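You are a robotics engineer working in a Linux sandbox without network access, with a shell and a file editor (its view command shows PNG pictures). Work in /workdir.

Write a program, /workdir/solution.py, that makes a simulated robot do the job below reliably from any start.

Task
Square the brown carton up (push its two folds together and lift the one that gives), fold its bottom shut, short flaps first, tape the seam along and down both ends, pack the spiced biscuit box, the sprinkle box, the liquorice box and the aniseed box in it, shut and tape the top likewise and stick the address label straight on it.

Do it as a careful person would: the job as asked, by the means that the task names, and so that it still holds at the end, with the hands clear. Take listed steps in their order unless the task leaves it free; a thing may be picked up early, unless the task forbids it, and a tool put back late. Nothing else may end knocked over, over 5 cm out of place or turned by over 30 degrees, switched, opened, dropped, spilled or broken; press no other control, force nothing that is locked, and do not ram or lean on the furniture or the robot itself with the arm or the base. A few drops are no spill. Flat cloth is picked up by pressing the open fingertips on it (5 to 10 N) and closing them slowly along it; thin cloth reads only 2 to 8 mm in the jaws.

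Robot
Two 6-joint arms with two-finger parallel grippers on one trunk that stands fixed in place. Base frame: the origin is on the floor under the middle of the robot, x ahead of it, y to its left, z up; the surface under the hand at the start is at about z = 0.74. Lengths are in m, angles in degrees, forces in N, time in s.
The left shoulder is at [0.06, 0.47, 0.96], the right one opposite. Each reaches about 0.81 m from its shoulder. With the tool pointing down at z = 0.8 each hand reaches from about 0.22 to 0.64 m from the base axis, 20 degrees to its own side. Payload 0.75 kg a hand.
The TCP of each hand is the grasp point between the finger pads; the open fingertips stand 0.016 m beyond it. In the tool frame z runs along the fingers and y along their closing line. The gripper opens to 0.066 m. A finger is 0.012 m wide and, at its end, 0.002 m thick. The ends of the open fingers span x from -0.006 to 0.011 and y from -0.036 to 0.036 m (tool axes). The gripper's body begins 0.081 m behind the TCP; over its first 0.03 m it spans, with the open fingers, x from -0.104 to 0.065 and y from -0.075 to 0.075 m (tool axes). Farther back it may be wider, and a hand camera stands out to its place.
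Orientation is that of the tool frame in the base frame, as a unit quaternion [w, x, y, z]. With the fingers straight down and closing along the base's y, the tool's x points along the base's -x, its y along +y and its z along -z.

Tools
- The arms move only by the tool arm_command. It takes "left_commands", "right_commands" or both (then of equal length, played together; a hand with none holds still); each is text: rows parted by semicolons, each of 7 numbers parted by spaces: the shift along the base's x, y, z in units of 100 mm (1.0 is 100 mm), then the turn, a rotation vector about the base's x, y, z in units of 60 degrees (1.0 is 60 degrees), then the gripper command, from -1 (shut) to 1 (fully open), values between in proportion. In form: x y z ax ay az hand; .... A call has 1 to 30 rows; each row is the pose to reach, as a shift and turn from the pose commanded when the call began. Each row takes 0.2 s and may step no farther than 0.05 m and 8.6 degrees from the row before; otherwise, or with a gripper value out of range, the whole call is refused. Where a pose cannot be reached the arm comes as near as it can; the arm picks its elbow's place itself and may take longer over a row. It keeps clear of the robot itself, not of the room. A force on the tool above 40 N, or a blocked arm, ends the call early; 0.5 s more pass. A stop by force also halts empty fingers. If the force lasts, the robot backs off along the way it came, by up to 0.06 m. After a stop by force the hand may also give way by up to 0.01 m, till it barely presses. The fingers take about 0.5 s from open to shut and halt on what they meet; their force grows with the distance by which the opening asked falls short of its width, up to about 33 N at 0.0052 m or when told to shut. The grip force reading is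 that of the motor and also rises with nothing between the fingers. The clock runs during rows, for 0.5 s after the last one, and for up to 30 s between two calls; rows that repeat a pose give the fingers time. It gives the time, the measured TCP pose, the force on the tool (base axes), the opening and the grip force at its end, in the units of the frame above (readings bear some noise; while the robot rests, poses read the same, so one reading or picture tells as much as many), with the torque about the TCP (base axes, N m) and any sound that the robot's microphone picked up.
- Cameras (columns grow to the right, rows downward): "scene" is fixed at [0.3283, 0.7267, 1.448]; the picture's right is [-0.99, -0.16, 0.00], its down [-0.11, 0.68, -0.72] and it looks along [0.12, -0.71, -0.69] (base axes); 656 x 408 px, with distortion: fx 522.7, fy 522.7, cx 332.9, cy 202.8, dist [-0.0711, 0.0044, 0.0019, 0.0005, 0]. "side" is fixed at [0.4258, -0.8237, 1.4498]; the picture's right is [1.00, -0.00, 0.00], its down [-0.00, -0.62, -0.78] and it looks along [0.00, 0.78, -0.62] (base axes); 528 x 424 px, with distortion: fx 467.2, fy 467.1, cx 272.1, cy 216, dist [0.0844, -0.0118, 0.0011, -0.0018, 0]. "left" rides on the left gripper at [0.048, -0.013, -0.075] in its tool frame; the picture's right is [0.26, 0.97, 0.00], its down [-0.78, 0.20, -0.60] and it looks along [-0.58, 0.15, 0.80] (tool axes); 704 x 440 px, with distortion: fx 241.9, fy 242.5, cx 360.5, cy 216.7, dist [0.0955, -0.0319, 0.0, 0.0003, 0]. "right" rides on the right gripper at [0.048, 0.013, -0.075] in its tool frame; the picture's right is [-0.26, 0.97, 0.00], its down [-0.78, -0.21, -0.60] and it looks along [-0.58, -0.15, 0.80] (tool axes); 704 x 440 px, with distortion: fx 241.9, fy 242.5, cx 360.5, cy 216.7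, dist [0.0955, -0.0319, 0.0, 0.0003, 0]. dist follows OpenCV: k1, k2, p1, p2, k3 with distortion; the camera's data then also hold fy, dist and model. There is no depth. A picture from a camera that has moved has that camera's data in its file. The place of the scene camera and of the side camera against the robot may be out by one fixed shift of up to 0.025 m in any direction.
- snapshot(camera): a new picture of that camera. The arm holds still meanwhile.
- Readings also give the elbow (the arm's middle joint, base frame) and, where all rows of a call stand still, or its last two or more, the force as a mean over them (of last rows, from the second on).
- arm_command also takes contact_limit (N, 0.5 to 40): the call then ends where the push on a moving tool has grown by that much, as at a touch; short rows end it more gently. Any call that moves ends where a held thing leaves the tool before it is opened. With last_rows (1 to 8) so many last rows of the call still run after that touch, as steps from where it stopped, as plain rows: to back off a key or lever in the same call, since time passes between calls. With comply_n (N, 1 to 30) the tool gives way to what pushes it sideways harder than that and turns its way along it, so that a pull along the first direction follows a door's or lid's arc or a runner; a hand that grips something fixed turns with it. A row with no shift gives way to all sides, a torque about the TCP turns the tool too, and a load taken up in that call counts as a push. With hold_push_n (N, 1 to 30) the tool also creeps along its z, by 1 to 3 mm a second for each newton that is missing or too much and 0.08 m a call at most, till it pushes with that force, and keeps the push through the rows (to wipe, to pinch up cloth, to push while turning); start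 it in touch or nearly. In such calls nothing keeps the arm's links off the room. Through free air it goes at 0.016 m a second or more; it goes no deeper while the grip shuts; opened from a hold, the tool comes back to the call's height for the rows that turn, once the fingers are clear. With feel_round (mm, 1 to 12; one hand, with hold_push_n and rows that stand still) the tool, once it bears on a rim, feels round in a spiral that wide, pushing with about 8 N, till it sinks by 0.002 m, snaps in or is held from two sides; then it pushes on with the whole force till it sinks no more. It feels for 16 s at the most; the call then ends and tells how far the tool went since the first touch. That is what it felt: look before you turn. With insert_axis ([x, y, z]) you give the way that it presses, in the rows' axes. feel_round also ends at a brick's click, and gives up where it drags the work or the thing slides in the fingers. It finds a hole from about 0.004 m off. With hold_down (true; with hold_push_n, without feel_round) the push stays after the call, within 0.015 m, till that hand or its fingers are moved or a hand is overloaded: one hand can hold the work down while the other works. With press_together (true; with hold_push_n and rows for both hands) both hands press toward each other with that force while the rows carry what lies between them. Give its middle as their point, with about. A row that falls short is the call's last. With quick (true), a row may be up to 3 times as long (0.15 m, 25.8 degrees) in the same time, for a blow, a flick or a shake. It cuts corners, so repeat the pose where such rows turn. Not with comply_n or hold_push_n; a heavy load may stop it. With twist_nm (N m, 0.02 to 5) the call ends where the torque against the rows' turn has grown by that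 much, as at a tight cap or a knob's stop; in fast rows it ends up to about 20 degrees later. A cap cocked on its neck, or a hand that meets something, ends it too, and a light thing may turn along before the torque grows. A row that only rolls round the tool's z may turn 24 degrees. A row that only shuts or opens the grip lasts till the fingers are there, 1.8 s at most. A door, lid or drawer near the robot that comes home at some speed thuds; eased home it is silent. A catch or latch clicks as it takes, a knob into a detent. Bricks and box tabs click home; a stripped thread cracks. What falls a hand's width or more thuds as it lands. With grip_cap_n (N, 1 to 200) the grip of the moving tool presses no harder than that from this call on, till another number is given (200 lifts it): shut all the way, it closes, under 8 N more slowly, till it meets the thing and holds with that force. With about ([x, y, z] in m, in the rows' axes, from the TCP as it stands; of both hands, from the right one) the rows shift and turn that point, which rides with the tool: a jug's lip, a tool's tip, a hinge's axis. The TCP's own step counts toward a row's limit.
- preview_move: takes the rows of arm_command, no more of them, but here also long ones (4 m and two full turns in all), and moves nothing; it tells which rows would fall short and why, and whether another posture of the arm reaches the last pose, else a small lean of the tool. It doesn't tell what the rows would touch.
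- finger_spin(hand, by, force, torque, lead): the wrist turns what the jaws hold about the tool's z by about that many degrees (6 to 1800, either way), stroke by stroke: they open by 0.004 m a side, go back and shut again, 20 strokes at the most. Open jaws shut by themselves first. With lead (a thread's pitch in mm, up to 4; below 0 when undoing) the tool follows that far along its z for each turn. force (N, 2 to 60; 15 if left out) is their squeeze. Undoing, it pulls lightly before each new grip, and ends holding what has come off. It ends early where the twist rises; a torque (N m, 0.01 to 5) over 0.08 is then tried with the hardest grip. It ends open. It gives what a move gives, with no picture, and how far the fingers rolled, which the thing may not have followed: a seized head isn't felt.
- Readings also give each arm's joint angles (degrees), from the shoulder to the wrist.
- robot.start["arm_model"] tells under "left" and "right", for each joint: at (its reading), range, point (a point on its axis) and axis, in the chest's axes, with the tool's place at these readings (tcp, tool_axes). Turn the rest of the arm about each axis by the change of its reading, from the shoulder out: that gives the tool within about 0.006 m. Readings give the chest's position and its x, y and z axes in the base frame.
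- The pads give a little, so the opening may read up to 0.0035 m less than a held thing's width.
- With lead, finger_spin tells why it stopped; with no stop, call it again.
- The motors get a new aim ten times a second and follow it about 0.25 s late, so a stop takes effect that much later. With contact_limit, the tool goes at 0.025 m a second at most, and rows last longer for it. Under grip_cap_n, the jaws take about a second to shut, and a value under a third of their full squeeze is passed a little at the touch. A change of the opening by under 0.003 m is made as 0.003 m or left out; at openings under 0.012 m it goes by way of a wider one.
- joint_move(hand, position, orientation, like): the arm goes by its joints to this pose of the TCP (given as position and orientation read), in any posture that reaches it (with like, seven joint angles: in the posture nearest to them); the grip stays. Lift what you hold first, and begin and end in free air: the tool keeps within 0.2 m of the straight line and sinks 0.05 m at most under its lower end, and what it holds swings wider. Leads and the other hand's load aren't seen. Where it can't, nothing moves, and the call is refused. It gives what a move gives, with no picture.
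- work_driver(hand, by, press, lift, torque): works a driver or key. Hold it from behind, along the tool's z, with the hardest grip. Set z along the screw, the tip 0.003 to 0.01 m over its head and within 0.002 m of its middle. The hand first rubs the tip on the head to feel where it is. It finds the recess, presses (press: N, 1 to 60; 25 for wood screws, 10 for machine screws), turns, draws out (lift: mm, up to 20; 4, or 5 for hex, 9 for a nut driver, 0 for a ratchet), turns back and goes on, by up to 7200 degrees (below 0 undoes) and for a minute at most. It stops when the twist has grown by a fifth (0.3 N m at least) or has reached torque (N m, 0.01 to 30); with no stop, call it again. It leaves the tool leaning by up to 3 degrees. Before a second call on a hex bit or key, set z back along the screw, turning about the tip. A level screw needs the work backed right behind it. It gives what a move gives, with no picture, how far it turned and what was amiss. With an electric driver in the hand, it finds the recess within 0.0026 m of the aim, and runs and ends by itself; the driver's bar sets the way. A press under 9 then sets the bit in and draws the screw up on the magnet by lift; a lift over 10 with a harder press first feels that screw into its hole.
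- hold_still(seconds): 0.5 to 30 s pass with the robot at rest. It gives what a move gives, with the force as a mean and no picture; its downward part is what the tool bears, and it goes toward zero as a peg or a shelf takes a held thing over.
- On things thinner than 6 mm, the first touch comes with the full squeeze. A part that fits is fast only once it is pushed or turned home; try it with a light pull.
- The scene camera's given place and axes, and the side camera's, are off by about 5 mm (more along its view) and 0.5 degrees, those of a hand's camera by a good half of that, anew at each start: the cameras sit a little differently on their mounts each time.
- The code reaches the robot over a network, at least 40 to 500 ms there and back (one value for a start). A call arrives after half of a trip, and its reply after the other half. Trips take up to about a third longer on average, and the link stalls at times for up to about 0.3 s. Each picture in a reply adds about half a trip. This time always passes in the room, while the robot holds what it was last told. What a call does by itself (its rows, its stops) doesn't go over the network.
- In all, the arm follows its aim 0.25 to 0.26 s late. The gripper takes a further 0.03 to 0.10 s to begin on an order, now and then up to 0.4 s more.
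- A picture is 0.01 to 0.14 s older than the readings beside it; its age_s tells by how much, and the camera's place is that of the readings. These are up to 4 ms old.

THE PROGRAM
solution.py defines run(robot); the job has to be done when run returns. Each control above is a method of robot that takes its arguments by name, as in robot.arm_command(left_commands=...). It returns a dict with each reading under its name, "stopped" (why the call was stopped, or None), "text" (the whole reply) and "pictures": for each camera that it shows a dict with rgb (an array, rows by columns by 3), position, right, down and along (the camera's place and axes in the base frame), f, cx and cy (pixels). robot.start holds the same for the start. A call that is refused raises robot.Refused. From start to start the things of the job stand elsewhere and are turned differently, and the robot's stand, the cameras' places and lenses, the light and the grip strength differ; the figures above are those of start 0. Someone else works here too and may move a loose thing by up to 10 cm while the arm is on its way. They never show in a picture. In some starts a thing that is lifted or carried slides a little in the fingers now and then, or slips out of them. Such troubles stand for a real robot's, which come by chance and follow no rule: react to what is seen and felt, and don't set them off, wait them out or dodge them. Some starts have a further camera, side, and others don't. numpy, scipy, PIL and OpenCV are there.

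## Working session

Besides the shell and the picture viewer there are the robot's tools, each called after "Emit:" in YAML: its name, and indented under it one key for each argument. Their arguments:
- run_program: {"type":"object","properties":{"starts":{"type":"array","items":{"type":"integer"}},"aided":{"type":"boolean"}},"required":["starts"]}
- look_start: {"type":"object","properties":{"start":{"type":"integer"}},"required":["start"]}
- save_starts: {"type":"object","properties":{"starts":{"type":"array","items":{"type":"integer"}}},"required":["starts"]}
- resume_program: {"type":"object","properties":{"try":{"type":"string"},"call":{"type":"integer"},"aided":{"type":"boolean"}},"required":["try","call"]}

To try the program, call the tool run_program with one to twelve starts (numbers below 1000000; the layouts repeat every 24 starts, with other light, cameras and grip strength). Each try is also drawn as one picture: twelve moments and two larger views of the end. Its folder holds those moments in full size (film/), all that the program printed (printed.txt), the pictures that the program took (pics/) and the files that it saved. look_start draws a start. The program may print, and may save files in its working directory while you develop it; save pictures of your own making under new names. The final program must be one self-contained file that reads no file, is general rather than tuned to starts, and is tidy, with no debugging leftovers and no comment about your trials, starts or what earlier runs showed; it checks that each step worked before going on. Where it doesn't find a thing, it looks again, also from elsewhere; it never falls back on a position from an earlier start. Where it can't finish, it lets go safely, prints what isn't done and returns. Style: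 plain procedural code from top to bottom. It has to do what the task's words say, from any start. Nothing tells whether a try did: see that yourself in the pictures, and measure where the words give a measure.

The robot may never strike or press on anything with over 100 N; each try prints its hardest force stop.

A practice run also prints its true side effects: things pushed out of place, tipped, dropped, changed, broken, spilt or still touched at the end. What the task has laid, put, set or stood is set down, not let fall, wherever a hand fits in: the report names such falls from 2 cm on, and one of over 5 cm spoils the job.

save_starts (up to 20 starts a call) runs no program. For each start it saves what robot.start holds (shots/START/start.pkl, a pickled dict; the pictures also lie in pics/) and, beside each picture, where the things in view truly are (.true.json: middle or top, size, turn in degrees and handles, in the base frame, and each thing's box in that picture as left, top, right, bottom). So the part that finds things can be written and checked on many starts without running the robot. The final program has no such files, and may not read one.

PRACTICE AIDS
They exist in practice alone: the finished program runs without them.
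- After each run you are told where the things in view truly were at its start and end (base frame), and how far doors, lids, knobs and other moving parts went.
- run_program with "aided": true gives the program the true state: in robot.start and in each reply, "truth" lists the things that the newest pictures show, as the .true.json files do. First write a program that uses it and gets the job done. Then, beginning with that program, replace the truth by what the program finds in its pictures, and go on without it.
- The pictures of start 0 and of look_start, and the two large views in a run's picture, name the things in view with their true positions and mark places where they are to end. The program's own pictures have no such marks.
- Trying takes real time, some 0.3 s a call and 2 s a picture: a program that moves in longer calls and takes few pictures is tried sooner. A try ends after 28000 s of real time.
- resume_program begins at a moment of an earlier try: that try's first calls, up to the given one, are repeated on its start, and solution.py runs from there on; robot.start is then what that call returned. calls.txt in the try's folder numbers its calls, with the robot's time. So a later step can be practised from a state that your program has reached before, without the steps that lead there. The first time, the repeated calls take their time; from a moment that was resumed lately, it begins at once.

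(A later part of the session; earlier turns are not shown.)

Emit:
run_program:
  starts: [18,0,2,3,4,5,6,8]
  aided: true

```text
start 18: the program ran to its end; ended at 497 s after 289 calls; force stops 3, the hardest at 47 N; side effects: parcel is still touched; picture: runs/105_start18/film.png
truly, at the start (base frame, m): brown carton middle [0.45, 0.035, 0.742], turned -90.0 degrees; spiced biscuit box middle [0.371, 0.256, 0.76], turned 163.0 degrees; brown carton inside top [0.405, 0.035, 0.828], turned -90.0 degrees; sprinkle box middle [0.468, 0.392, 0.76], turned 17.0 degrees; liquorice box middle [0.609, 0.355, 0.755], turned 0.0 degrees; aniseed box middle [0.637, 0.107, 0.756], turned -41.0 degrees; address label middle [0.665, -0.32, 0.815], turned -90.0 degrees; brown carton front bottom flap middle [0.356, 0.035, 0.742], turned to 0.0 degrees (shut 90.0, open 0.0); brown carton back bottom flap middle [0.356, -0.135, 0.752], turned to 0.0 degrees (shut 90.0, open 0.0); brown carton left bottom flap middle [0.36, 0.07, 0.749], turned to 0.0 degrees (shut 90.0, open 0.0); brown carton right bottom flap middle [0.36, -0.17, 0.745], turned to -0.0 degrees (shut 90.0, open 0.0); brown carton back wall middle [0.45, -0.135, 0.752], turned to 178.0 degrees (shut 90.0, open 0.0); brown carton left wall middle [0.45, 0.07, 0.749], turned to 2.0 degrees (shut 90.0, open 0.0); brown carton right wall middle [0.45, -0.17, 0.745], turned to 2.0 degrees (shut 90.0, open 0.0); brown carton left top flap middle [0.54, 0.07, 0.749], turned to 0.0 degrees (shut 90.0, open 0.0); brown carton front top flap middle [0.544, 0.035, 0.742], turned to 0.0 degrees (shut 90.0, open 0.0)
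truly, at the end (base frame, m): brown carton middle [0.228, -0.081, 0.876], turned -64.0 degrees; spiced biscuit box middle [0.435, 0.279, 0.76], turned -177.0 degrees; brown carton inside top [0.306, -0.043, 0.921], turned -64.0 degrees; sprinkle box middle [0.468, 0.392, 0.76], turned 17.0 degrees; liquorice box middle [0.609, 0.355, 0.755], turned 0.0 degrees; aniseed box middle [0.335, 0.402, 0.756], turned -75.0 degrees; address label middle [0.665, -0.32, 0.815], turned -90.0 degrees; brown carton right bottom flap middle [0.348, -0.134, 0.966], turned to 4.2 degrees (shut 90.0, open 0.0); brown carton right wall middle [0.35, -0.137, 0.876], turned to 102.4 degrees (shut 90.0, open 0.0); brown carton left bottom flap middle [0.243, 0.082, 0.966], turned to 0.1 degrees (shut 90.0, open 0.0); brown carton front bottom flap middle [0.228, -0.081, 0.97], turned to 0.1 degrees (shut 90.0, open 0.0); brown carton left wall middle [0.243, 0.082, 0.876], turned to 102.4 degrees (shut 90.0, open 0.0); brown carton back bottom flap middle [0.367, 0.027, 0.97], turned to -3.7 degrees (shut 90.0, open 0.0); brown carton right top flap middle [0.351, -0.138, 0.787], turned to -1.3 degrees (shut 90.0, open 0.0); brown carton back wall middle [0.365, 0.026, 0.876], turned to 77.6 degrees (shut 90.0, open 0.0); blue tape gun middle [0.459, -0.393, 0.769], turned -10.0 degrees
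truly, parts that move: brown carton front bottom flap turns from 90 (shut) to 0 (open) degrees: 0 at the start, -9.8 to 0.8 on the way, 0.1 at the end; brown carton back bottom flap turns from 90 (shut) to 0 (open) degrees: 0 at the start, -15.2 to 0.1 on the way, -3.7 at the end; brown carton left bottom flap turns from 90 (shut) to 0 (open) degrees: 0 at the start, 0 to 0.3 on the way, 0.1 at the end; brown carton right bottom flap turns from 90 (shut) to 0 (open) degrees: -0 at the start, -0 to 15.3 on the way, 4.2 at the end; brown carton back wall turns from 90 (shut) to 0 (open) degrees: 178 at the start, 45 to 178 on the way, 77.6 at the end; brown carton left wall turns from 90 (shut) to 0 (open) degrees: 2 at the start, 2 to 135 on the way, 102.4 at the end; brown carton right wall turns from 90 (shut) to 0 (open) degrees: 2 at the start, 2 to 131 on the way, 102.4 at the end; brown carton left top flap turns from 90 (shut) to 0 (open) degrees: 0 at the start, 0 to 1.4 on the way, 1 at the end
NOT DONE fold the bottom shut

start 0: the program ran to its end; ended at 484 s after 302 calls; force stops 4, the hardest at 54 N; side effects: parcel is still touched; picture: runs/105_start0/film.png
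truly, at the start (base frame, m): brown carton middle [0.339, -0.108, 0.742], turned -88.0 degrees; spiced biscuit box middle [0.395, 0.128, 0.76], turned 179.0 degrees; brown carton inside top [0.294, -0.109, 0.828], turned -88.0 degrees; sprinkle box middle [0.26, 0.277, 0.76], turned -170.0 degrees; liquorice box middle [0.46, 0.296, 0.755], turned -80.0 degrees; aniseed box middle [0.536, 0.037, 0.756], turned 128.0 degrees; address label middle [0.635, -0.374, 0.815], turned -123.0 degrees; brown carton back wall middle [0.343, -0.278, 0.752], turned to 178.0 degrees (shut 90.0, open 0.0); brown carton back top flap middle [0.437, -0.276, 0.752], turned to 0.0 degrees (shut 90.0, open 0.0); brown carton front top flap middle [0.432, -0.106, 0.742], turned to 0.0 degrees (shut 90.0, open 0.0); brown carton left wall middle [0.338, -0.073, 0.749], turned to 2.0 degrees (shut 90.0, open 0.0); brown carton right wall middle [0.344, -0.313, 0.745], turned to 2.0 degrees (shut 90.0, open 0.0); brown carton left top flap middle [0.428, -0.071, 0.749], turned to 0.0 degrees (shut 90.0, open 0.0); brown carton right top flap middle [0.434, -0.311, 0.745], turned to -0.0 degrees (shut 90.0, open 0.0); brown carton back bottom flap middle [0.249, -0.28, 0.752], turned to 0.0 degrees (shut 90.0, open 0.0); brown carton front bottom flap middle [0.245, -0.111, 0.742], turned to 0.0 degrees (shut 90.0, open 0.0)
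truly, at the end (base frame, m): brown carton middle [0.226, -0.097, 0.876], turned -65.0 degrees; spiced biscuit box middle [0.414, 0.398, 0.76], turned 19.0 degrees; brown carton inside top [0.305, -0.06, 0.921], turned -65.0 degrees; sprinkle box middle [0.26, 0.277, 0.76], turned -170.0 degrees; liquorice box middle [0.46, 0.296, 0.755], turned -80.0 degrees; aniseed box middle [0.559, 0.328, 0.756], turned 104.0 degrees; address label middle [0.635, -0.374, 0.815], turned -123.0 degrees; brown carton right bottom flap middle [0.343, -0.15, 0.966], turned to 6.8 degrees (shut 90.0, open 0.0); brown carton right wall middle [0.346, -0.154, 0.876], turned to 103.1 degrees (shut 90.0, open 0.0); brown carton front bottom flap middle [0.225, -0.097, 0.97], turned to -1.4 degrees (shut 90.0, open 0.0); brown carton left bottom flap middle [0.243, 0.067, 0.966], turned to 0.1 degrees (shut 90.0, open 0.0); brown carton right top flap middle [0.346, -0.155, 0.787], turned to -1.3 degrees (shut 90.0, open 0.0); brown carton left wall middle [0.243, 0.067, 0.876], turned to 103.1 degrees (shut 90.0, open 0.0); brown carton back bottom flap middle [0.367, 0.011, 0.97], turned to -5.1 degrees (shut 90.0, open 0.0); brown carton back wall middle [0.363, 0.009, 0.876], turned to 76.9 degrees (shut 90.0, open 0.0); brown carton front top flap middle [0.226, -0.096, 0.783], turned to 0.8 degrees (shut 90.0, open 0.0)
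truly, parts that move: brown carton back wall turns from 90 (shut) to 0 (open) degrees: 178 at the start, 45 to 178 on the way, 76.9 at the end; brown carton back top flap turns from 90 (shut) to 0 (open) degrees: 0 at the start, 0 to 2.8 on the way, 2.8 at the end; brown carton front top flap turns from 90 (shut) to 0 (open) degrees: 0 at the start, -0.7 to 9.4 on the way, 0.8 at the end; brown carton left wall turns from 90 (shut) to 0 (open) degrees: 2 at the start, 2 to 135 on the way, 103.1 at the end; brown carton right wall turns from 90 (shut) to 0 (open) degrees: 2 at the start, 2 to 135 on the way, 103.1 at the end; brown carton left top flap turns from 90 (shut) to 0 (open) degrees: 0 at the start, 0 to 0 on the way, -0 at the end; brown carton right top flap turns from 90 (shut) to 0 (open) degrees: -0 at the start, -3.7 to -0 on the way, -1.3 at the end; brown carton back bottom flap turns from 90 (shut) to 0 (open) degrees: 0 at the start, -16.6 to 0.8 on the way, -5.1 at the end
NOT DONE fold the bottom shut

start 2: the program ran to its end; ended at 450 s after 258 calls; force stops 1, the hardest at 52 N; side effects: none; picture: runs/105_start2/film.png
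truly, at the start (base frame, m): brown carton middle [0.4, -0.065, 0.742], turned -90.0 degrees; spiced biscuit box middle [0.401, 0.118, 0.76], turned 16.0 degrees; brown carton inside top [0.355, -0.065, 0.828], turned -90.0 degrees; sprinkle box middle [0.431, 0.268, 0.76], turned 179.0 degrees; liquorice box middle [0.598, -0.08, 0.755], turned -176.0 degrees; aniseed box middle [0.613, 0.228, 0.756], turned -121.0 degrees; address label middle [0.615, -0.42, 0.815], turned -90.0 degrees; brown carton front bottom flap middle [0.306, -0.065, 0.742], turned to 0.0 degrees (shut 90.0, open 0.0); brown carton back bottom flap middle [0.306, -0.235, 0.752], turned to 0.0 degrees (shut 90.0, open 0.0); brown carton left bottom flap middle [0.31, -0.03, 0.749], turned to 0.0 degrees (shut 90.0, open 0.0); brown carton back wall middle [0.4, -0.235, 0.752], turned to 178.0 degrees (shut 90.0, open 0.0); brown carton left wall middle [0.4, -0.03, 0.749], turned to 2.0 degrees (shut 90.0, open 0.0); brown carton right bottom flap middle [0.31, -0.27, 0.745], turned to -0.0 degrees (shut 90.0, open 0.0); brown carton right wall middle [0.4, -0.27, 0.745], turned to 2.0 degrees (shut 90.0, open 0.0); brown carton front top flap middle [0.494, -0.065, 0.742], turned to 0.0 degrees (shut 90.0, open 0.0); brown carton back top flap middle [0.494, -0.235, 0.752], turned to 0.0 degrees (shut 90.0, open 0.0)
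truly, at the end (base frame, m): brown carton middle [0.222, -0.085, 0.876], turned -67.0 degrees; spiced biscuit box middle [0.411, 0.385, 0.76], turned 166.0 degrees; brown carton inside top [0.302, -0.052, 0.921], turned -67.0 degrees; sprinkle box middle [0.431, 0.268, 0.76], turned 179.0 degrees; liquorice box middle [0.597, -0.071, 0.755], turned -167.0 degrees; aniseed box middle [0.613, 0.228, 0.756], turned -121.0 degrees; address label middle [0.615, -0.42, 0.815], turned -90.0 degrees; brown carton right bottom flap middle [0.342, -0.149, 0.966], turned to 3.1 degrees (shut 90.0, open 0.0); brown carton right wall middle [0.343, -0.151, 0.876], turned to 99.8 degrees (shut 90.0, open 0.0); brown carton front bottom flap middle [0.223, -0.085, 0.97], turned to 0.6 degrees (shut 90.0, open 0.0); brown carton left bottom flap middle [0.248, 0.073, 0.966], turned to 0.0 degrees (shut 90.0, open 0.0); brown carton left wall middle [0.248, 0.073, 0.876], turned to 99.8 degrees (shut 90.0, open 0.0); brown carton right top flap middle [0.343, -0.152, 0.787], turned to -1.3 degrees (shut 90.0, open 0.0); brown carton back bottom flap middle [0.372, 0.009, 0.97], turned to -4.9 degrees (shut 90.0, open 0.0); brown carton back wall middle [0.369, 0.008, 0.876], turned to 80.2 degrees (shut 90.0, open 0.0); brown carton left top flap middle [0.248, 0.073, 0.787], turned to -0.0 degrees (shut 90.0, open 0.0)
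truly, parts that move: brown carton front bottom flap turns from 90 (shut) to 0 (open) degrees: 0 at the start, -9.6 to 0.6 on the way, 0.6 at the end; brown carton back bottom flap turns from 90 (shut) to 0 (open) degrees: 0 at the start, -15.1 to 0.5 on the way, -4.9 at the end; brown carton left bottom flap turns from 90 (shut) to 0 (open) degrees: 0 at the start, 0 to 0 on the way, 0 at the end; brown carton back wall turns from 90 (shut) to 0 (open) degrees: 178 at the start, 45 to 178 on the way, 80.2 at the end; brown carton left wall turns from 90 (shut) to 0 (open) degrees: 2 at the start, 2 to 135 on the way, 99.8 at the end; brown carton right bottom flap turns from 90 (shut) to 0 (open) degrees: -0 at the start, -0.1 to 14.3 on the way, 3.1 at the end; brown carton right wall turns from 90 (shut) to 0 (open) degrees: 2 at the start, 2 to 135 on the way, 99.8 at the end; brown carton front top flap turns from 90 (shut) to 0 (open) degrees: 0 at the start, 0 to 3.7 on the way, 0.8 at the end
NOT DONE fold the bottom shut

start 3: the program ran to its end; ended at 396 s after 266 calls; force stops 1, the hardest at 52 N; side effects: none; picture: runs/105_start3/film.png
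truly, at the start (base frame, m): brown carton middle [0.4, -0.06, 0.742], turned -88.0 degrees; spiced biscuit box middle [0.321, 0.332, 0.76], turned 136.0 degrees; brown carton inside top [0.355, -0.062, 0.828], turned -88.0 degrees; sprinkle box middle [0.588, 0.234, 0.76], turned -176.0 degrees; liquorice box middle [0.504, 0.333, 0.755], turned 80.0 degrees; aniseed box middle [0.418, 0.187, 0.756], turned 37.0 degrees; address label middle [0.663, -0.327, 0.815], turned -79.0 degrees; brown carton left bottom flap middle [0.308, -0.029, 0.749], turned to 0.0 degrees (shut 90.0, open 0.0); brown carton front bottom flap middle [0.306, -0.064, 0.742], turned to 0.0 degrees (shut 90.0, open 0.0); brown carton left wall middle [0.398, -0.025, 0.749], turned to 2.0 degrees (shut 90.0, open 0.0); brown carton back bottom flap middle [0.312, -0.234, 0.752], turned to 0.0 degrees (shut 90.0, open 0.0); brown carton back wall middle [0.406, -0.23, 0.752], turned to 178.0 degrees (shut 90.0, open 0.0); brown carton left top flap middle [0.488, -0.022, 0.749], turned to 0.0 degrees (shut 90.0, open 0.0); brown carton front top flap middle [0.493, -0.057, 0.742], turned to 0.0 degrees (shut 90.0, open 0.0); brown carton back top flap middle [0.5, -0.226, 0.752], turned to 0.0 degrees (shut 90.0, open 0.0)
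truly, at the end (base frame, m): brown carton middle [0.231, -0.094, 0.876], turned -63.0 degrees; spiced biscuit box middle [0.321, 0.332, 0.76], turned 136.0 degrees; brown carton inside top [0.308, -0.054, 0.921], turned -63.0 degrees; sprinkle box middle [0.413, 0.424, 0.76], turned 53.0 degrees; liquorice box middle [0.504, 0.333, 0.755], turned 80.0 degrees; aniseed box middle [0.333, 0.484, 0.756], turned -118.0 degrees; address label middle [0.663, -0.327, 0.815], turned -79.0 degrees; brown carton right bottom flap middle [0.355, -0.148, 0.966], turned to 4.3 degrees (shut 90.0, open 0.0); brown carton right wall middle [0.357, -0.151, 0.876], turned to 99.2 degrees (shut 90.0, open 0.0); brown carton front bottom flap middle [0.231, -0.094, 0.97], turned to -0.1 degrees (shut 90.0, open 0.0); brown carton left bottom flap middle [0.245, 0.066, 0.966], turned to 0.0 degrees (shut 90.0, open 0.0); brown carton right top flap middle [0.357, -0.152, 0.787], turned to -1.4 degrees (shut 90.0, open 0.0); brown carton left wall middle [0.245, 0.066, 0.876], turned to 99.2 degrees (shut 90.0, open 0.0); brown carton back bottom flap middle [0.374, 0.011, 0.97], turned to -5.5 degrees (shut 90.0, open 0.0); blue tape gun middle [0.414, -0.456, 0.769], turned 4.0 degrees; brown carton back wall middle [0.37, 0.009, 0.876], turned to 80.8 degrees (shut 90.0, open 0.0)
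truly, parts that move: brown carton left bottom flap turns from 90 (shut) to 0 (open) degrees: 0 at the start, 0 to 0 on the way, 0 at the end; brown carton front bottom flap turns from 90 (shut) to 0 (open) degrees: 0 at the start, -8.7 to 0.2 on the way, -0.1 at the end; brown carton left wall turns from 90 (shut) to 0 (open) degrees: 2 at the start, 2 to 135 on the way, 99.2 at the end; brown carton back bottom flap turns from 90 (shut) to 0 (open) degrees: 0 at the start, -14.2 to 0.5 on the way, -5.5 at the end; brown carton back wall turns from 90 (shut) to 0 (open) degrees: 178 at the start, 45 to 178 on the way, 80.8 at the end; brown carton left top flap turns from 90 (shut) to 0 (open) degrees: 0 at the start, 0 to 0 on the way, -0 at the end; brown carton front top flap turns from 90 (shut) to 0 (open) degrees: 0 at the start, 0 to 5.6 on the way, 0.7 at the end; brown carton back top flap turns from 90 (shut) to 0 (open) degrees: 0 at the start, 0 to 3.4 on the way, 0.8 at the end
NOT DONE fold the bottom shut

start 4: the program ran to its end; ended at 543 s after 305 calls; force stops 4, the hardest at 52 N; side effects: parcel is still touched; picture: runs/105_start4/film.png
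truly, at the start (base frame, m): brown carton middle [0.35, 0.015, 0.742], turned -66.0 degrees; spiced biscuit box middle [0.279, 0.335, 0.76], turned 45.0 degrees; brown carton inside top [0.309, -0.003, 0.828], turned -66.0 degrees; sprinkle box middle [0.412, 0.25, 0.76], turned 66.0 degrees; liquorice box middle [0.548, 0.125, 0.755], turned 92.0 degrees; aniseed box middle [0.567, 0.337, 0.756], turned -142.0 degrees; address label middle [0.588, -0.298, 0.815], turned -98.0 degrees; brown carton back bottom flap middle [0.332, -0.178, 0.752], turned to 0.0 degrees (shut 90.0, open 0.0); brown carton back wall middle [0.418, -0.141, 0.752], turned to 178.0 degrees (shut 90.0, open 0.0); brown carton front bottom flap middle [0.264, -0.023, 0.742], turned to 0.0 degrees (shut 90.0, open 0.0); brown carton left bottom flap middle [0.254, 0.011, 0.749], turned to 0.0 degrees (shut 90.0, open 0.0); brown carton left wall middle [0.336, 0.047, 0.749], turned to 2.0 degrees (shut 90.0, open 0.0); brown carton back top flap middle [0.504, -0.103, 0.752], turned to 0.0 degrees (shut 90.0, open 0.0); brown carton front top flap middle [0.436, 0.052, 0.742], turned to 0.0 degrees (shut 90.0, open 0.0); brown carton left top flap middle [0.419, 0.083, 0.749], turned to 0.0 degrees (shut 90.0, open 0.0); blue tape gun middle [0.366, -0.365, 0.769], turned -1.0 degrees
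truly, at the end (base frame, m): brown carton middle [0.224, -0.089, 0.876], turned -66.0 degrees; spiced biscuit box middle [0.279, 0.335, 0.76], turned 45.0 degrees; brown carton inside top [0.303, -0.054, 0.921], turned -66.0 degrees; sprinkle box middle [0.419, 0.322, 0.76], turned -112.0 degrees; liquorice box middle [0.477, 0.443, 0.755], turned 176.0 degrees; aniseed box middle [0.567, 0.337, 0.756], turned -142.0 degrees; address label middle [0.588, -0.298, 0.815], turned -98.0 degrees; brown carton right bottom flap middle [0.339, -0.144, 0.966], turned to 5.4 degrees (shut 90.0, open 0.0); brown carton right wall middle [0.342, -0.147, 0.876], turned to 104.5 degrees (shut 90.0, open 0.0); brown carton front bottom flap middle [0.224, -0.089, 0.97], turned to -0.1 degrees (shut 90.0, open 0.0); brown carton left bottom flap middle [0.242, 0.076, 0.966], turned to -0.7 degrees (shut 90.0, open 0.0); blue tape gun middle [0.368, -0.367, 0.769], turned -2.0 degrees; brown carton left wall middle [0.243, 0.075, 0.876], turned to 104.5 degrees (shut 90.0, open 0.0); brown carton right top flap middle [0.342, -0.148, 0.787], turned to -1.4 degrees (shut 90.0, open 0.0); brown carton back bottom flap middle [0.363, 0.019, 0.97], turned to -4.0 degrees (shut 90.0, open 0.0); brown carton back wall middle [0.361, 0.018, 0.876], turned to 75.5 degrees (shut 90.0, open 0.0)
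truly, parts that move: brown carton back bottom flap turns from 90 (shut) to 0 (open) degrees: 0 at the start, -15.1 to 1.5 on the way, -4 at the end; brown carton back wall turns from 90 (shut) to 0 (open) degrees: 178 at the start, 45 to 178 on the way, 75.5 at the end; brown carton front bottom flap turns from 90 (shut) to 0 (open) degrees: 0 at the start, -10 to 0.9 on the way, -0.1 at the end; brown carton left bottom flap turns from 90 (shut) to 0 (open) degrees: 0 at the start, -0.7 to 0 on the way, -0.7 at the end; brown carton left wall turns from 90 (shut) to 0 (open) degrees: 2 at the start, 2 to 135 on the way, 104.5 at the end; brown carton back top flap turns from 90 (shut) to 0 (open) degrees: 0 at the start, 0 to 2.8 on the way, 0.9 at the end; brown carton front top flap turns from 90 (shut) to 0 (open) degrees: 0 at the start, -0.3 to 9.1 on the way, 1 at the end; brown carton left top flap turns from 90 (shut) to 0 (open) degrees: 0 at the start, 0 to 0 on the way, -0 at the end
NOT DONE fold the bottom shut

start 5: the program ran to its end; ended at 578 s after 354 calls; force stops 4, the hardest at 52 N; side effects: parcel is still touched; picture: runs/105_start5/film.png
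truly, at the start (base frame, m): brown carton middle [0.377, -0.022, 0.742], turned -82.0 degrees; spiced biscuit box middle [0.276, 0.294, 0.76], turned -112.0 degrees; brown carton inside top [0.332, -0.028, 0.828], turned -82.0 degrees; sprinkle box middle [0.422, 0.207, 0.76], turned 96.0 degrees; liquorice box middle [0.418, 0.416, 0.755], turned 61.0 degrees; aniseed box middle [0.536, 0.168, 0.756], turned 174.0 degrees; address label middle [0.596, -0.334, 0.815], turned -103.0 degrees; brown carton back wall middle [0.401, -0.19, 0.752], turned to 178.0 degrees (shut 90.0, open 0.0); brown carton right wall middle [0.406, -0.225, 0.745], turned to 2.0 degrees (shut 90.0, open 0.0); brown carton back top flap middle [0.494, -0.177, 0.752], turned to 0.0 degrees (shut 90.0, open 0.0); brown carton back bottom flap middle [0.308, -0.203, 0.752], turned to 0.0 degrees (shut 90.0, open 0.0); brown carton right top flap middle [0.495, -0.212, 0.745], turned to -0.0 degrees (shut 90.0, open 0.0); brown carton right bottom flap middle [0.317, -0.237, 0.745], turned to -0.0 degrees (shut 90.0, open 0.0); brown carton left wall middle [0.372, 0.013, 0.749], turned to 2.0 degrees (shut 90.0, open 0.0); brown carton front top flap middle [0.469, -0.008, 0.742], turned to 0.0 degrees (shut 90.0, open 0.0); brown carton front bottom flap middle [0.284, -0.035, 0.742], turned to 0.0 degrees (shut 90.0, open 0.0)
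truly, at the end (base frame, m): brown carton middle [0.224, -0.09, 0.876], turned -66.0 degrees; spiced biscuit box middle [0.523, 0.324, 0.76], turned -17.0 degrees; sprinkle box middle [0.363, 0.283, 0.76], turned 148.0 degrees; liquorice box middle [0.418, 0.416, 0.755], turned 61.0 degrees; aniseed box middle [0.544, 0.424, 0.756], turned 144.0 degrees; address label middle [0.596, -0.334, 0.815], turned -103.0 degrees; brown carton right bottom flap middle [0.34, -0.147, 0.966], turned to 5.6 degrees (shut 90.0, open 0.0); brown carton right wall middle [0.343, -0.15, 0.876], turned to 102.7 degrees (shut 90.0, open 0.0); brown carton front bottom flap middle [0.223, -0.09, 0.97], turned to -0.5 degrees (shut 90.0, open 0.0); brown carton left bottom flap middle [0.245, 0.073, 0.966], turned to 0.2 degrees (shut 90.0, open 0.0); brown carton left wall middle [0.245, 0.073, 0.876], turned to 102.7 degrees (shut 90.0, open 0.0); brown carton right top flap middle [0.344, -0.151, 0.787], turned to -1.4 degrees (shut 90.0, open 0.0); brown carton back bottom flap middle [0.367, 0.014, 0.97], turned to -4.1 degrees (shut 90.0, open 0.0); blue tape gun middle [0.373, -0.407, 0.769], turned -3.0 degrees; brown carton back wall middle [0.364, 0.013, 0.876], turned to 77.3 degrees (shut 90.0, open 0.0); brown carton left top flap middle [0.245, 0.073, 0.787], turned to -0.0 degrees (shut 90.0, open 0.0)
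truly, parts that move: brown carton back wall turns from 90 (shut) to 0 (open) degrees: 178 at the start, 45 to 178 on the way, 77.3 at the end; brown carton right wall turns from 90 (shut) to 0 (open) degrees: 2 at the start, 2 to 129.6 on the way, 102.7 at the end; brown carton back top flap turns from 90 (shut) to 0 (open) degrees: 0 at the start, 0 to 3.1 on the way, 1.6 at the end; brown carton back bottom flap turns from 90 (shut) to 0 (open) degrees: 0 at the start, -15.6 to 2 on the way, -4.1 at the end; brown carton right top flap turns from 90 (shut) to 0 (open) degrees: -0 at the start, -4.8 to -0 on the way, -1.4 at the end; brown carton right bottom flap turns from 90 (shut) to 0 (open) degrees: -0 at the start, -0 to 16.3 on the way, 5.6 at the end; brown carton left wall turns from 90 (shut) to 0 (open) degrees: 2 at the start, 2 to 135 on the way, 102.7 at the end; brown carton front top flap turns from 90 (shut) to 0 (open) degrees: 0 at the start, -0.5 to 11 on the way, 0.9 at the end
NOT DONE fold the bottom shut

start 6: the program ran to its end; ended at 465 s after 312 calls; force stops 4, the hardest at 52 N; side effects: parcel is still touched; picture: runs/105_start6/film.png
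truly, at the start (base frame, m): brown carton middle [0.322, 0.048, 0.742], turned -98.0 degrees; spiced biscuit box middle [0.506, 0.245, 0.76], turned -179.0 degrees; brown carton inside top [0.278, 0.055, 0.828], turned -98.0 degrees; sprinkle box middle [0.309, 0.271, 0.76], turned 72.0 degrees; liquorice box middle [0.542, 0.146, 0.755], turned 156.0 degrees; aniseed box middle [0.576, 0.388, 0.756], turned -8.0 degrees; address label middle [0.606, -0.348, 0.815], turned -110.0 degrees; brown carton back wall middle [0.297, -0.12, 0.752], turned to 178.0 degrees (shut 90.0, open 0.0); brown carton back bottom flap middle [0.204, -0.106, 0.752], turned to 0.0 degrees (shut 90.0, open 0.0); brown carton left wall middle [0.327, 0.083, 0.749], turned to 2.0 degrees (shut 90.0, open 0.0); brown carton right wall middle [0.292, -0.155, 0.745], turned to 2.0 degrees (shut 90.0, open 0.0); brown carton front bottom flap middle [0.229, 0.062, 0.742], turned to 0.0 degrees (shut 90.0, open 0.0); brown carton back top flap middle [0.39, -0.134, 0.752], turned to 0.0 degrees (shut 90.0, open 0.0); brown carton left bottom flap middle [0.238, 0.096, 0.749], turned to 0.0 degrees (shut 90.0, open 0.0); brown carton front top flap middle [0.415, 0.034, 0.742], turned to 0.0 degrees (shut 90.0, open 0.0); brown carton left top flap middle [0.416, 0.07, 0.749], turned to 0.0 degrees (shut 90.0, open 0.0)
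truly, at the end (base frame, m): brown carton middle [0.227, -0.103, 0.876], turned -65.0 degrees; spiced biscuit box middle [0.436, 0.327, 0.76], turned -80.0 degrees; sprinkle box middle [0.315, 0.324, 0.76], turned 121.0 degrees; liquorice box middle [0.414, 0.465, 0.755], turned 179.0 degrees; aniseed box middle [0.576, 0.388, 0.756], turned -8.0 degrees; address label middle [0.606, -0.348, 0.815], turned -110.0 degrees; brown carton right bottom flap middle [0.346, -0.156, 0.966], turned to 5.8 degrees (shut 90.0, open 0.0); brown carton right wall middle [0.349, -0.159, 0.876], turned to 102.6 degrees (shut 90.0, open 0.0); brown carton front bottom flap middle [0.226, -0.104, 0.97], turned to -1.4 degrees (shut 90.0, open 0.0); brown carton left bottom flap middle [0.243, 0.059, 0.966], turned to 1.1 degrees (shut 90.0, open 0.0); brown carton right top flap middle [0.349, -0.16, 0.787], turned to -1.4 degrees (shut 90.0, open 0.0); brown carton left wall middle [0.243, 0.06, 0.876], turned to 102.6 degrees (shut 90.0, open 0.0); blue tape gun middle [0.377, -0.416, 0.769], turned -1.0 degrees; brown carton back bottom flap middle [0.365, 0.004, 0.97], turned to -1.3 degrees (shut 90.0, open 0.0); brown carton front top flap middle [0.228, -0.103, 0.783], turned to 0.7 degrees (shut 90.0, open 0.0); brown carton back wall middle [0.364, 0.003, 0.876], turned to 77.4 degrees (shut 90.0, open 0.0)
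truly, parts that move: brown carton back wall turns from 90 (shut) to 0 (open) degrees: 178 at the start, 45 to 178 on the way, 77.4 at the end; brown carton back bottom flap turns from 90 (shut) to 0 (open) degrees: 0 at the start, -14.2 to 2 on the way, -1.3 at the end; brown carton left wall turns from 90 (shut) to 0 (open) degrees: 2 at the start, 2 to 135 on the way, 102.6 at the end; brown carton right wall turns from 90 (shut) to 0 (open) degrees: 2 at the start, 2 to 135 on the way, 102.6 at the end; brown carton front bottom flap turns from 90 (shut) to 0 (open) degrees: 0 at the start, -9.1 to 0.6 on the way, -1.4 at the end; brown carton back top flap turns from 90 (shut) to 0 (open) degrees: 0 at the start, 0 to 0.8 on the way, 0.6 at the end; brown carton left bottom flap turns from 90 (shut) to 0 (open) degrees: 0 at the start, 0 to 1.1 on the way, 1.1 at the end; brown carton front top flap turns from 90 (shut) to 0 (open) degrees: 0 at the start, 0 to 10.3 on the way, 0.7 at the end
NOT DONE fold the bottom shut

start 8: the program ran to its end; ended at 561 s after 356 calls; force stops 3, the hardest at 52 N; side effects: none; picture: runs/105_start8/film.png
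truly, at the start (base frame, m): brown carton middle [0.391, -0.021, 0.742], turned -101.0 degrees; spiced biscuit box middle [0.254, 0.337, 0.76], turned 173.0 degrees; brown carton inside top [0.348, -0.013, 0.828], turned -101.0 degrees; sprinkle box middle [0.4, 0.193, 0.76], turned 94.0 degrees; liquorice box middle [0.532, 0.165, 0.755], turned 99.0 degrees; aniseed box middle [0.564, 0.299, 0.756], turned 118.0 degrees; address label middle [0.581, -0.33, 0.815], turned -74.0 degrees; blue tape gun middle [0.358, -0.486, 0.769], turned -3.0 degrees; label feeder middle [0.606, -0.323, 0.777], turned -74.0 degrees; brown carton right top flap middle [0.44, -0.24, 0.745], turned to -0.0 degrees (shut 90.0, open 0.0); brown carton right wall middle [0.352, -0.223, 0.745], turned to 2.0 degrees (shut 90.0, open 0.0); brown carton back top flap middle [0.451, -0.206, 0.752], turned to 0.0 degrees (shut 90.0, open 0.0); brown carton back wall middle [0.359, -0.188, 0.752], turned to 178.0 degrees (shut 90.0, open 0.0); brown carton left wall middle [0.398, 0.013, 0.749], turned to 2.0 degrees (shut 90.0, open 0.0); brown carton left bottom flap middle [0.31, 0.031, 0.749], turned to 0.0 degrees (shut 90.0, open 0.0); brown carton left top flap middle [0.486, -0.004, 0.749], turned to 0.0 degrees (shut 90.0, open 0.0)
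truly, at the end (base frame, m): brown carton middle [0.266, -0.124, 0.876], turned -65.0 degrees; spiced biscuit box middle [0.254, 0.337, 0.76], turned 173.0 degrees; sprinkle box middle [0.419, 0.324, 0.76], turned 97.0 degrees; liquorice box middle [0.358, 0.439, 0.755], turned -155.0 degrees; aniseed box middle [0.564, 0.299, 0.756], turned 118.0 degrees; address label middle [0.581, -0.33, 0.815], turned -74.0 degrees; brown carton right bottom flap middle [0.38, -0.16, 0.925], turned to 88.3 degrees (shut 90.0, open 0.0); brown carton right wall middle [0.398, -0.199, 0.876], turned to 88.6 degrees (shut 90.0, open 0.0); brown carton front bottom flap middle [0.294, -0.111, 0.957], turned to 45.6 degrees (shut 90.0, open 0.0); brown carton back bottom flap middle [0.397, -0.067, 0.957], turned to 46.6 degrees (shut 90.0, open 0.0); brown carton right top flap middle [0.398, -0.2, 0.787], turned to -1.3 degrees (shut 90.0, open 0.0); brown carton left bottom flap middle [0.312, -0.018, 0.925], turned to 88.2 degrees (shut 90.0, open 0.0); brown carton back wall middle [0.425, -0.054, 0.876], turned to 91.4 degrees (shut 90.0, open 0.0); brown carton front top flap middle [0.267, -0.124, 0.783], turned to 1.5 degrees (shut 90.0, open 0.0); blue tape gun middle [0.358, -0.486, 0.769], turned -3.0 degrees; brown carton left wall middle [0.294, 0.021, 0.876], turned to 88.6 degrees (shut 90.0, open 0.0)
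truly, parts that move: brown carton right top flap turns from 90 (shut) to 0 (open) degrees: -0 at the start, -2.4 to -0 on the way, -1.3 at the end; brown carton right wall turns from 90 (shut) to 0 (open) degrees: 2 at the start, 2 to 135 on the way, 88.6 at the end; brown carton back top flap turns from 90 (shut) to 0 (open) degrees: 0 at the start, -2.4 to 3.2 on the way, -2.3 at the end; brown carton back wall turns from 90 (shut) to 0 (open) degrees: 178 at the start, 45 to 178 on the way, 91.4 at the end; brown carton left wall turns from 90 (shut) to 0 (open) degrees: 2 at the start, 2 to 135 on the way, 88.6 at the end; brown carton left bottom flap turns from 90 (shut) to 0 (open) degrees: 0 at the start, -1.1 to 105.6 on the way, 88.2 at the end; brown carton left top flap turns from 90 (shut) to 0 (open) degrees: 0 at the start, 0 to 0 on the way, -0 at the end; brown carton back bottom flap turns from 90 (shut) to 0 (open) degrees: 0 at the start, -15.8 to 80.6 on the way, 46.6 at the end
NOT DONE fold the bottom shut
```

```bash
cd /workdir; cat src/mot.py
```

```text
HANDS = ('left', 'right')
OPEN, SHUT = 0.066, 0.0
STICKING = np.array([0.24, 0.42, 0.38, 0.15, 0.11, 0.28])
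SAG = np.array([0.0, 2.2, 1.5, 2.5, 1.65, 0.0])
S = {}


def call(name, **args):
    """One call to the robot; its readings are kept."""
    reply = getattr(S['robot'], name)(**args)
    if 'left_position' in reply:
        S['read'] = reply
    return reply


def read_pose(h):
    return pose(S['read'][h + '_position'], from_quat(S['read'][h + '_orientation']))


def read_joints(h):
    return np.delete(np.array(S['read'][h + '_joint angles']), 2)


def correction(h, q, offset):
    """From where the motors say a hand is to where it is. An offset holds six joint angles and the base's shift."""
    return shifted(fk(h, q + offset[:6]), offset[6:] / 1000) @ inv(fk(h, q))


def tool(h):
    return correction(h, read_joints(h), S['offset'][h]) @ read_pose(h)


def force(h):
    return np.array(S['read'][h + '_ft_force'])


def opening(h):
    return S['read'][h + '_grip_width']


def levers(h, q):
    """How far the TCP rises per radian of each joint."""
    z = fk(h, q)[2, 3]
    return np.array([fk(h, q + d)[2, 3] - z for d in np.eye(6) * 0.1]) / np.radians(0.1)


def postures(h, T):
    return ik(h, shifted(T, -S['offset'][h][6:] / 1000))


def reached(h, q):
    return shifted(fk(h, q), S['offset'][h][6:] / 1000)


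def nearest_joints(h, T, near):
    return min(postures(h, T), key=lambda q: np.abs(q - near).sum(), default=None)


def aim_here(h):
    S['aim'][h], S['q'][h] = tool(h), read_joints(h) + S['offset'][h][:6]


def holding_pose(h):
    """The commanded pose under which a free arm rests where it is."""
    return fk(h, read_joints(h) + SAG * levers(h, read_joints(h)))


def begin(robot):
    S.clear()
    S.update(robot=robot, read=robot.start, aim={}, sent={}, grip={}, q={}, lead={}, offset={}, mount={}, carried={})
    for h in HANDS:
        S['offset'][h], S['grip'][h], S['lead'][h] = np.zeros(9), OPEN, np.zeros(6)
        S['sent'][h] = holding_pose(h)
        aim_here(h)
    S['mount'] = {camera: np.zeros(6) for camera in robot.start['pictures']}


def with_allowance(h, T):
    """The pose to command so that the soft, sticky joints come to rest at T."""
    q = nearest_joints(h, within_reach(h, T, 0.601), S['q'][h])
    if q is None:
        return inv(correction(h, S['q'][h] - S['offset'][h][:6], S['offset'][h])) @ T
    S['lead'][h] = np.clip(S['lead'][h] + 2 * (q - S['q'][h]), -STICKING, STICKING)
    S['q'][h] = q
    return fk(h, q - S['offset'][h][:6] + S['lead'][h] + SAG * levers(h, q))


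def play(rows, **options):
    """Sends rows of (pose, opening) per hand. False if the motion was cut short."""
    count = len(next(iter(rows.values())))
    for first in range(0, count, 30):
        texts, sent = {}, {}
        for h, own in rows.items():
            A = B = S['sent'][h]
            lines = []
            for T, w in own[first:first + 30]:
                T = with_allowance(h, T)
                size = max(np.linalg.norm((T - B)[:3, 3]) / 0.0495, np.linalg.norm(rotvec(T[:3, :3] @ B[:3, :3].T)) / 8.5)
                B = between(B, T, 1 / max(size, 1.0))
                row = (*(10 * (B - A)[:3, 3]), *(rotvec(B[:3, :3] @ A[:3, :3].T) / 60), np.clip(w / 0.033 - 1, -1, 1))
                lines.append(' '.join('%.4f' % v for v in row))
            texts[h + '_commands'], sent[h] = ';'.join(lines), B
        reply = call('arm_command', **texts, **options)
        cut = bool(reply['stopped']) or 'out of reach' in reply['text'] and max(apart(T, read_pose(h)) for h, T in sent.items()) > 0.035
        for h, own in rows.items():
            S['aim'][h], S['grip'][h] = own[first:first + 30][-1]
            S['sent'][h] = sent[h]
            q = nearest_joints(h, S['aim'][h], read_joints(h))
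            S['q'][h] = S['q'][h] if q is None else q
            if cut:
                S['sent'][h] = read_pose(h) if reply['stopped'] else holding_pose(h)
                aim_here(h)
        if cut:
            return False
    return True


def go(*stations, step=0.04, turn=7.5, rest=0, may_stop=False, **options):
    """Moves through stations: dicts of hand -> pose and hand_grip -> opening. False if it was stopped and may be."""
    used = [h for h in HANDS if any(h in s or h + '_grip' in s for s in stations)]
    now = {h: (S['aim'][h], S['grip'][h]) for h in used}
    rows = {h: [] for h in used}
    for s in stations:
        goal = {h: (s.get(h, now[h][0]), s.get(h + '_grip', now[h][1])) for h in used}
        n = s.get('rows', 1)
        for h in used:
            A, B = now[h][0], goal[h][0]
            n = max(n, np.linalg.norm(B[:3, 3] - A[:3, 3]) / s.get('step', step),
                    np.linalg.norm(rotvec(B[:3, :3] @ A[:3, :3].T)) / s.get('turn', turn))
        n = int(np.ceil(n - 1e-6))
        for h in used:
            rows[h] += [(between(now[h][0], goal[h][0], k / n), goal[h][1]) for k in range(1, n + 1)]
        now = goal
    for h in used:
        rows[h] += [now[h]] * rest
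    done = play(rows, **options)
    if not done and not may_stop:
        raise RuntimeError('a move was cut short: %s' % (S['read']['stopped'] or 'out of reach'))
    return done


def leeway(h, q, poses):
    """The least room to the joints' ends and to a straight wrist while an arm follows poses from the angles q."""
    least, A = 30.0, reached(h, q)
    for B in poses:
        for s in (0.25, 0.5, 0.75, 1):
            q, before = nearest_joints(h, between(A, B, s), q), q
            if q is None or np.abs(q - before).max() > 60:
                return -1.0
            least = min(least, (q - JOINT_LO).min(), (JOINT_HI - q).min(), abs(q[4]))
        A = B
    return least


def posture(h, T, ahead=()):
    """The best joint angles for a pose from which further poses are to follow, or None."""
    return max(postures(h, T), key=lambda q: min(leeway(h, q, [T, *ahead]), 12) - abs(q[3]) / 100, default=None)


def within_reach(h, T, reach=0.582):
    """The pose, drawn toward the shoulder as far as is needed."""
    wrist = T[:3, 3] - T[:3, 2] * HAND - SHOULDER[h] - S['offset'][h][6:] / 1000
    spare = np.sqrt(max(reach ** 2 - wrist[2] ** 2, 0.01)) / np.linalg.norm(wrist[:2])
    return shifted(T, min(spare - 1, 0) * wrist * [1, 1, 0])


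def raised(h, T, height):
    return within_reach(h, shifted(T, max(height - T[2, 3], 0) * UP)) if T[2, 3] < height else T


def lifted(h, q, height):
    """Joint angles with the shoulder raised until the hand is at least at a height."""
    for _ in range(2):
        q = q - np.eye(6)[1] * np.clip(np.degrees((reached(h, q)[2, 3] - height) / min(levers(h, q)[1], -0.1)), 0, 30)
    return q


def swing(ends, height):
    """Stations along which arms go from one set of joint angles to another."""
    n = 1
    for h, (a, b) in ends.items():
        way = [fk(h, lifted(h, a + (b - a) * s, height)) for s in np.linspace(0, 1, 9)]
        n = max(n, np.abs(b - a).max() / 12)
        for A, B in zip(way, way[1:]):
            n = max(n, 8 * np.linalg.norm((B - A)[:3, 3]) / 0.04, 8 * np.linalg.norm(rotvec(B[:3, :3] @ A[:3, :3].T)) / 7.5)
    return [{'step': 0.05, 'turn': 8.5, **{h: reached(h, lifted(h, a + (b - a) * s, height)) for h, (a, b) in ends.items()}}
            for s in np.linspace(0, 1, int(np.ceil(n)) + 1)[1:]]


def above(h, q, height):
    """The joint angles after a hand has risen to a height: straight up, or by the shoulder where the wrist would balk."""
    up = raised(h, reached(h, q), height)
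    if leeway(h, q, [up]) > min(10, leeway(h, q, [reached(h, q)]) - 1):
        return nearest_joints(h, up, q)
    return np.clip(lifted(h, q, height), JOINT_LO + 2, JOINT_HI - 2)


def travel(goals, height, ahead=None, **last):
    """Lifts hands to a height, swings them there along their joints and lowers them to their goals."""
    up, ends, flips = {}, {}, []
    for h, T in goals.items():
        q = posture(h, T, (ahead or {}).get(h, ()))
        if q is None:
            raise RuntimeError('a place is out of reach of the %s arm' % h)
        a, b = above(h, S['q'][h], height), above(h, q, height)
        up[h], ends[h] = reached(h, a), (a, b)
        if a[4] * b[4] < 0:
            before, after = a + (b - a) * a[4] / (a[4] - b[4]) + np.outer([14, -14], np.eye(6)[4]) * np.sign(a[4])
            flips += swing({h: (a, before)}, height) + swing({h: (before, after)}, height)
            ends[h] = after, b
    go(up, *flips, *swing(ends, height), dict(goals, step=0.025, **last), rest=1)


def backed(T, distance):
    return shifted(T, -distance * T[:3, 2])


def grasp(h, T, width):
    """Goes on to a pose with open fingers and shuts them there."""
    go({h + '_grip': 0.05, 'rows': 2}, {h: T}, step=0.015, rest=1)
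    settle({h: T})
    go({h + '_grip': SHUT, 'rows': 4})
    dprint('grasp %.1f' % (opening(h) * 1000))
    check_grip(h, width)


def holds(h, width):
    return max(width - 0.005, 0.0005) < opening(h) < width + 0.005


def check_grip(h, width):
    if not holds(h, width):
        raise RuntimeError('the %s hand does not hold what it should' % h)


def release(h, distance=0.05, gap=0.04):
    go({h + '_grip': gap, 'rows': 3}, {h: backed(S['aim'][h], distance)}, step=0.02)


def settle(goals, tolerance=0.0015, tries=2):
    """Makes up for the sag and friction of the joints, in free air."""
    for _ in range(tries):
        if max(np.linalg.norm((T - tool(h))[:3, 3]) for h, T in goals.items()) < tolerance:
            return
        for h in goals:
            shift, turn = (tool(h) - S['aim'][h])[:3, 3], tool(h)[:3, :3] @ S['aim'][h][:3, :3].T
            if np.linalg.norm(shift) > 0.008 or np.linalg.norm(rotvec(turn)) > 2.5:
                S['sent'][h] = pose(S['sent'][h][:3, 3] + shift, turn @ S['sent'][h][:3, :3])
                aim_here(h)
        go(steer(goals, gain=0.9, limit=0.05), rest=1)


def press_down(h, T, newtons):
    """Sinks a hand toward a pose under the surface until it pushes with a force."""
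    for _ in range(10):
        if force(h)[2] > newtons and tool(h)[2, 3] < T[2, 3] + 0.014:
            return
        go(steer({h: T}, limit=0.006), rest=1)


def camera_pose(view, offset, mount):
    T = view['read'] @ small_pose(mount)
    return T if offset is None else correction(view['camera'], view['q'], offset) @ T


def look(camera):
    view = make_view(call('snapshot', camera=camera)['pictures'][camera])
    view.update(camera=camera, read=view['T'])
    if camera in HANDS:
        view.update(q=read_joints(camera), opening=opening(camera), tool=read_pose(camera))
    view['T'] = camera_pose(view, S['offset'].get(camera), S['mount'][camera])
    return view


def look_round():
    return [look(camera) for camera in S['mount']]


def steer(goals, free=None, gain=0.7, limit=0.004):
    """One step that moves each hand's aim by what it is off its goal; a free direction is left as it is."""
    station = {}
    for h, T in goals.items():
        miss = T[:3, 3] - tool(h)[:3, 3]
        if free is not None:
            miss -= free * (miss @ free)
        turn = np.clip(rotvec(T[:3, :3] @ tool(h)[:3, :3].T) * gain, -700 * limit, 700 * limit)
        A = S['aim'][h]
        station[h] = pose(A[:3, 3] + np.clip(gain * miss, -limit, limit), cv2.Rodrigues(np.radians(turn))[0] @ A[:3, :3])
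    return station
```

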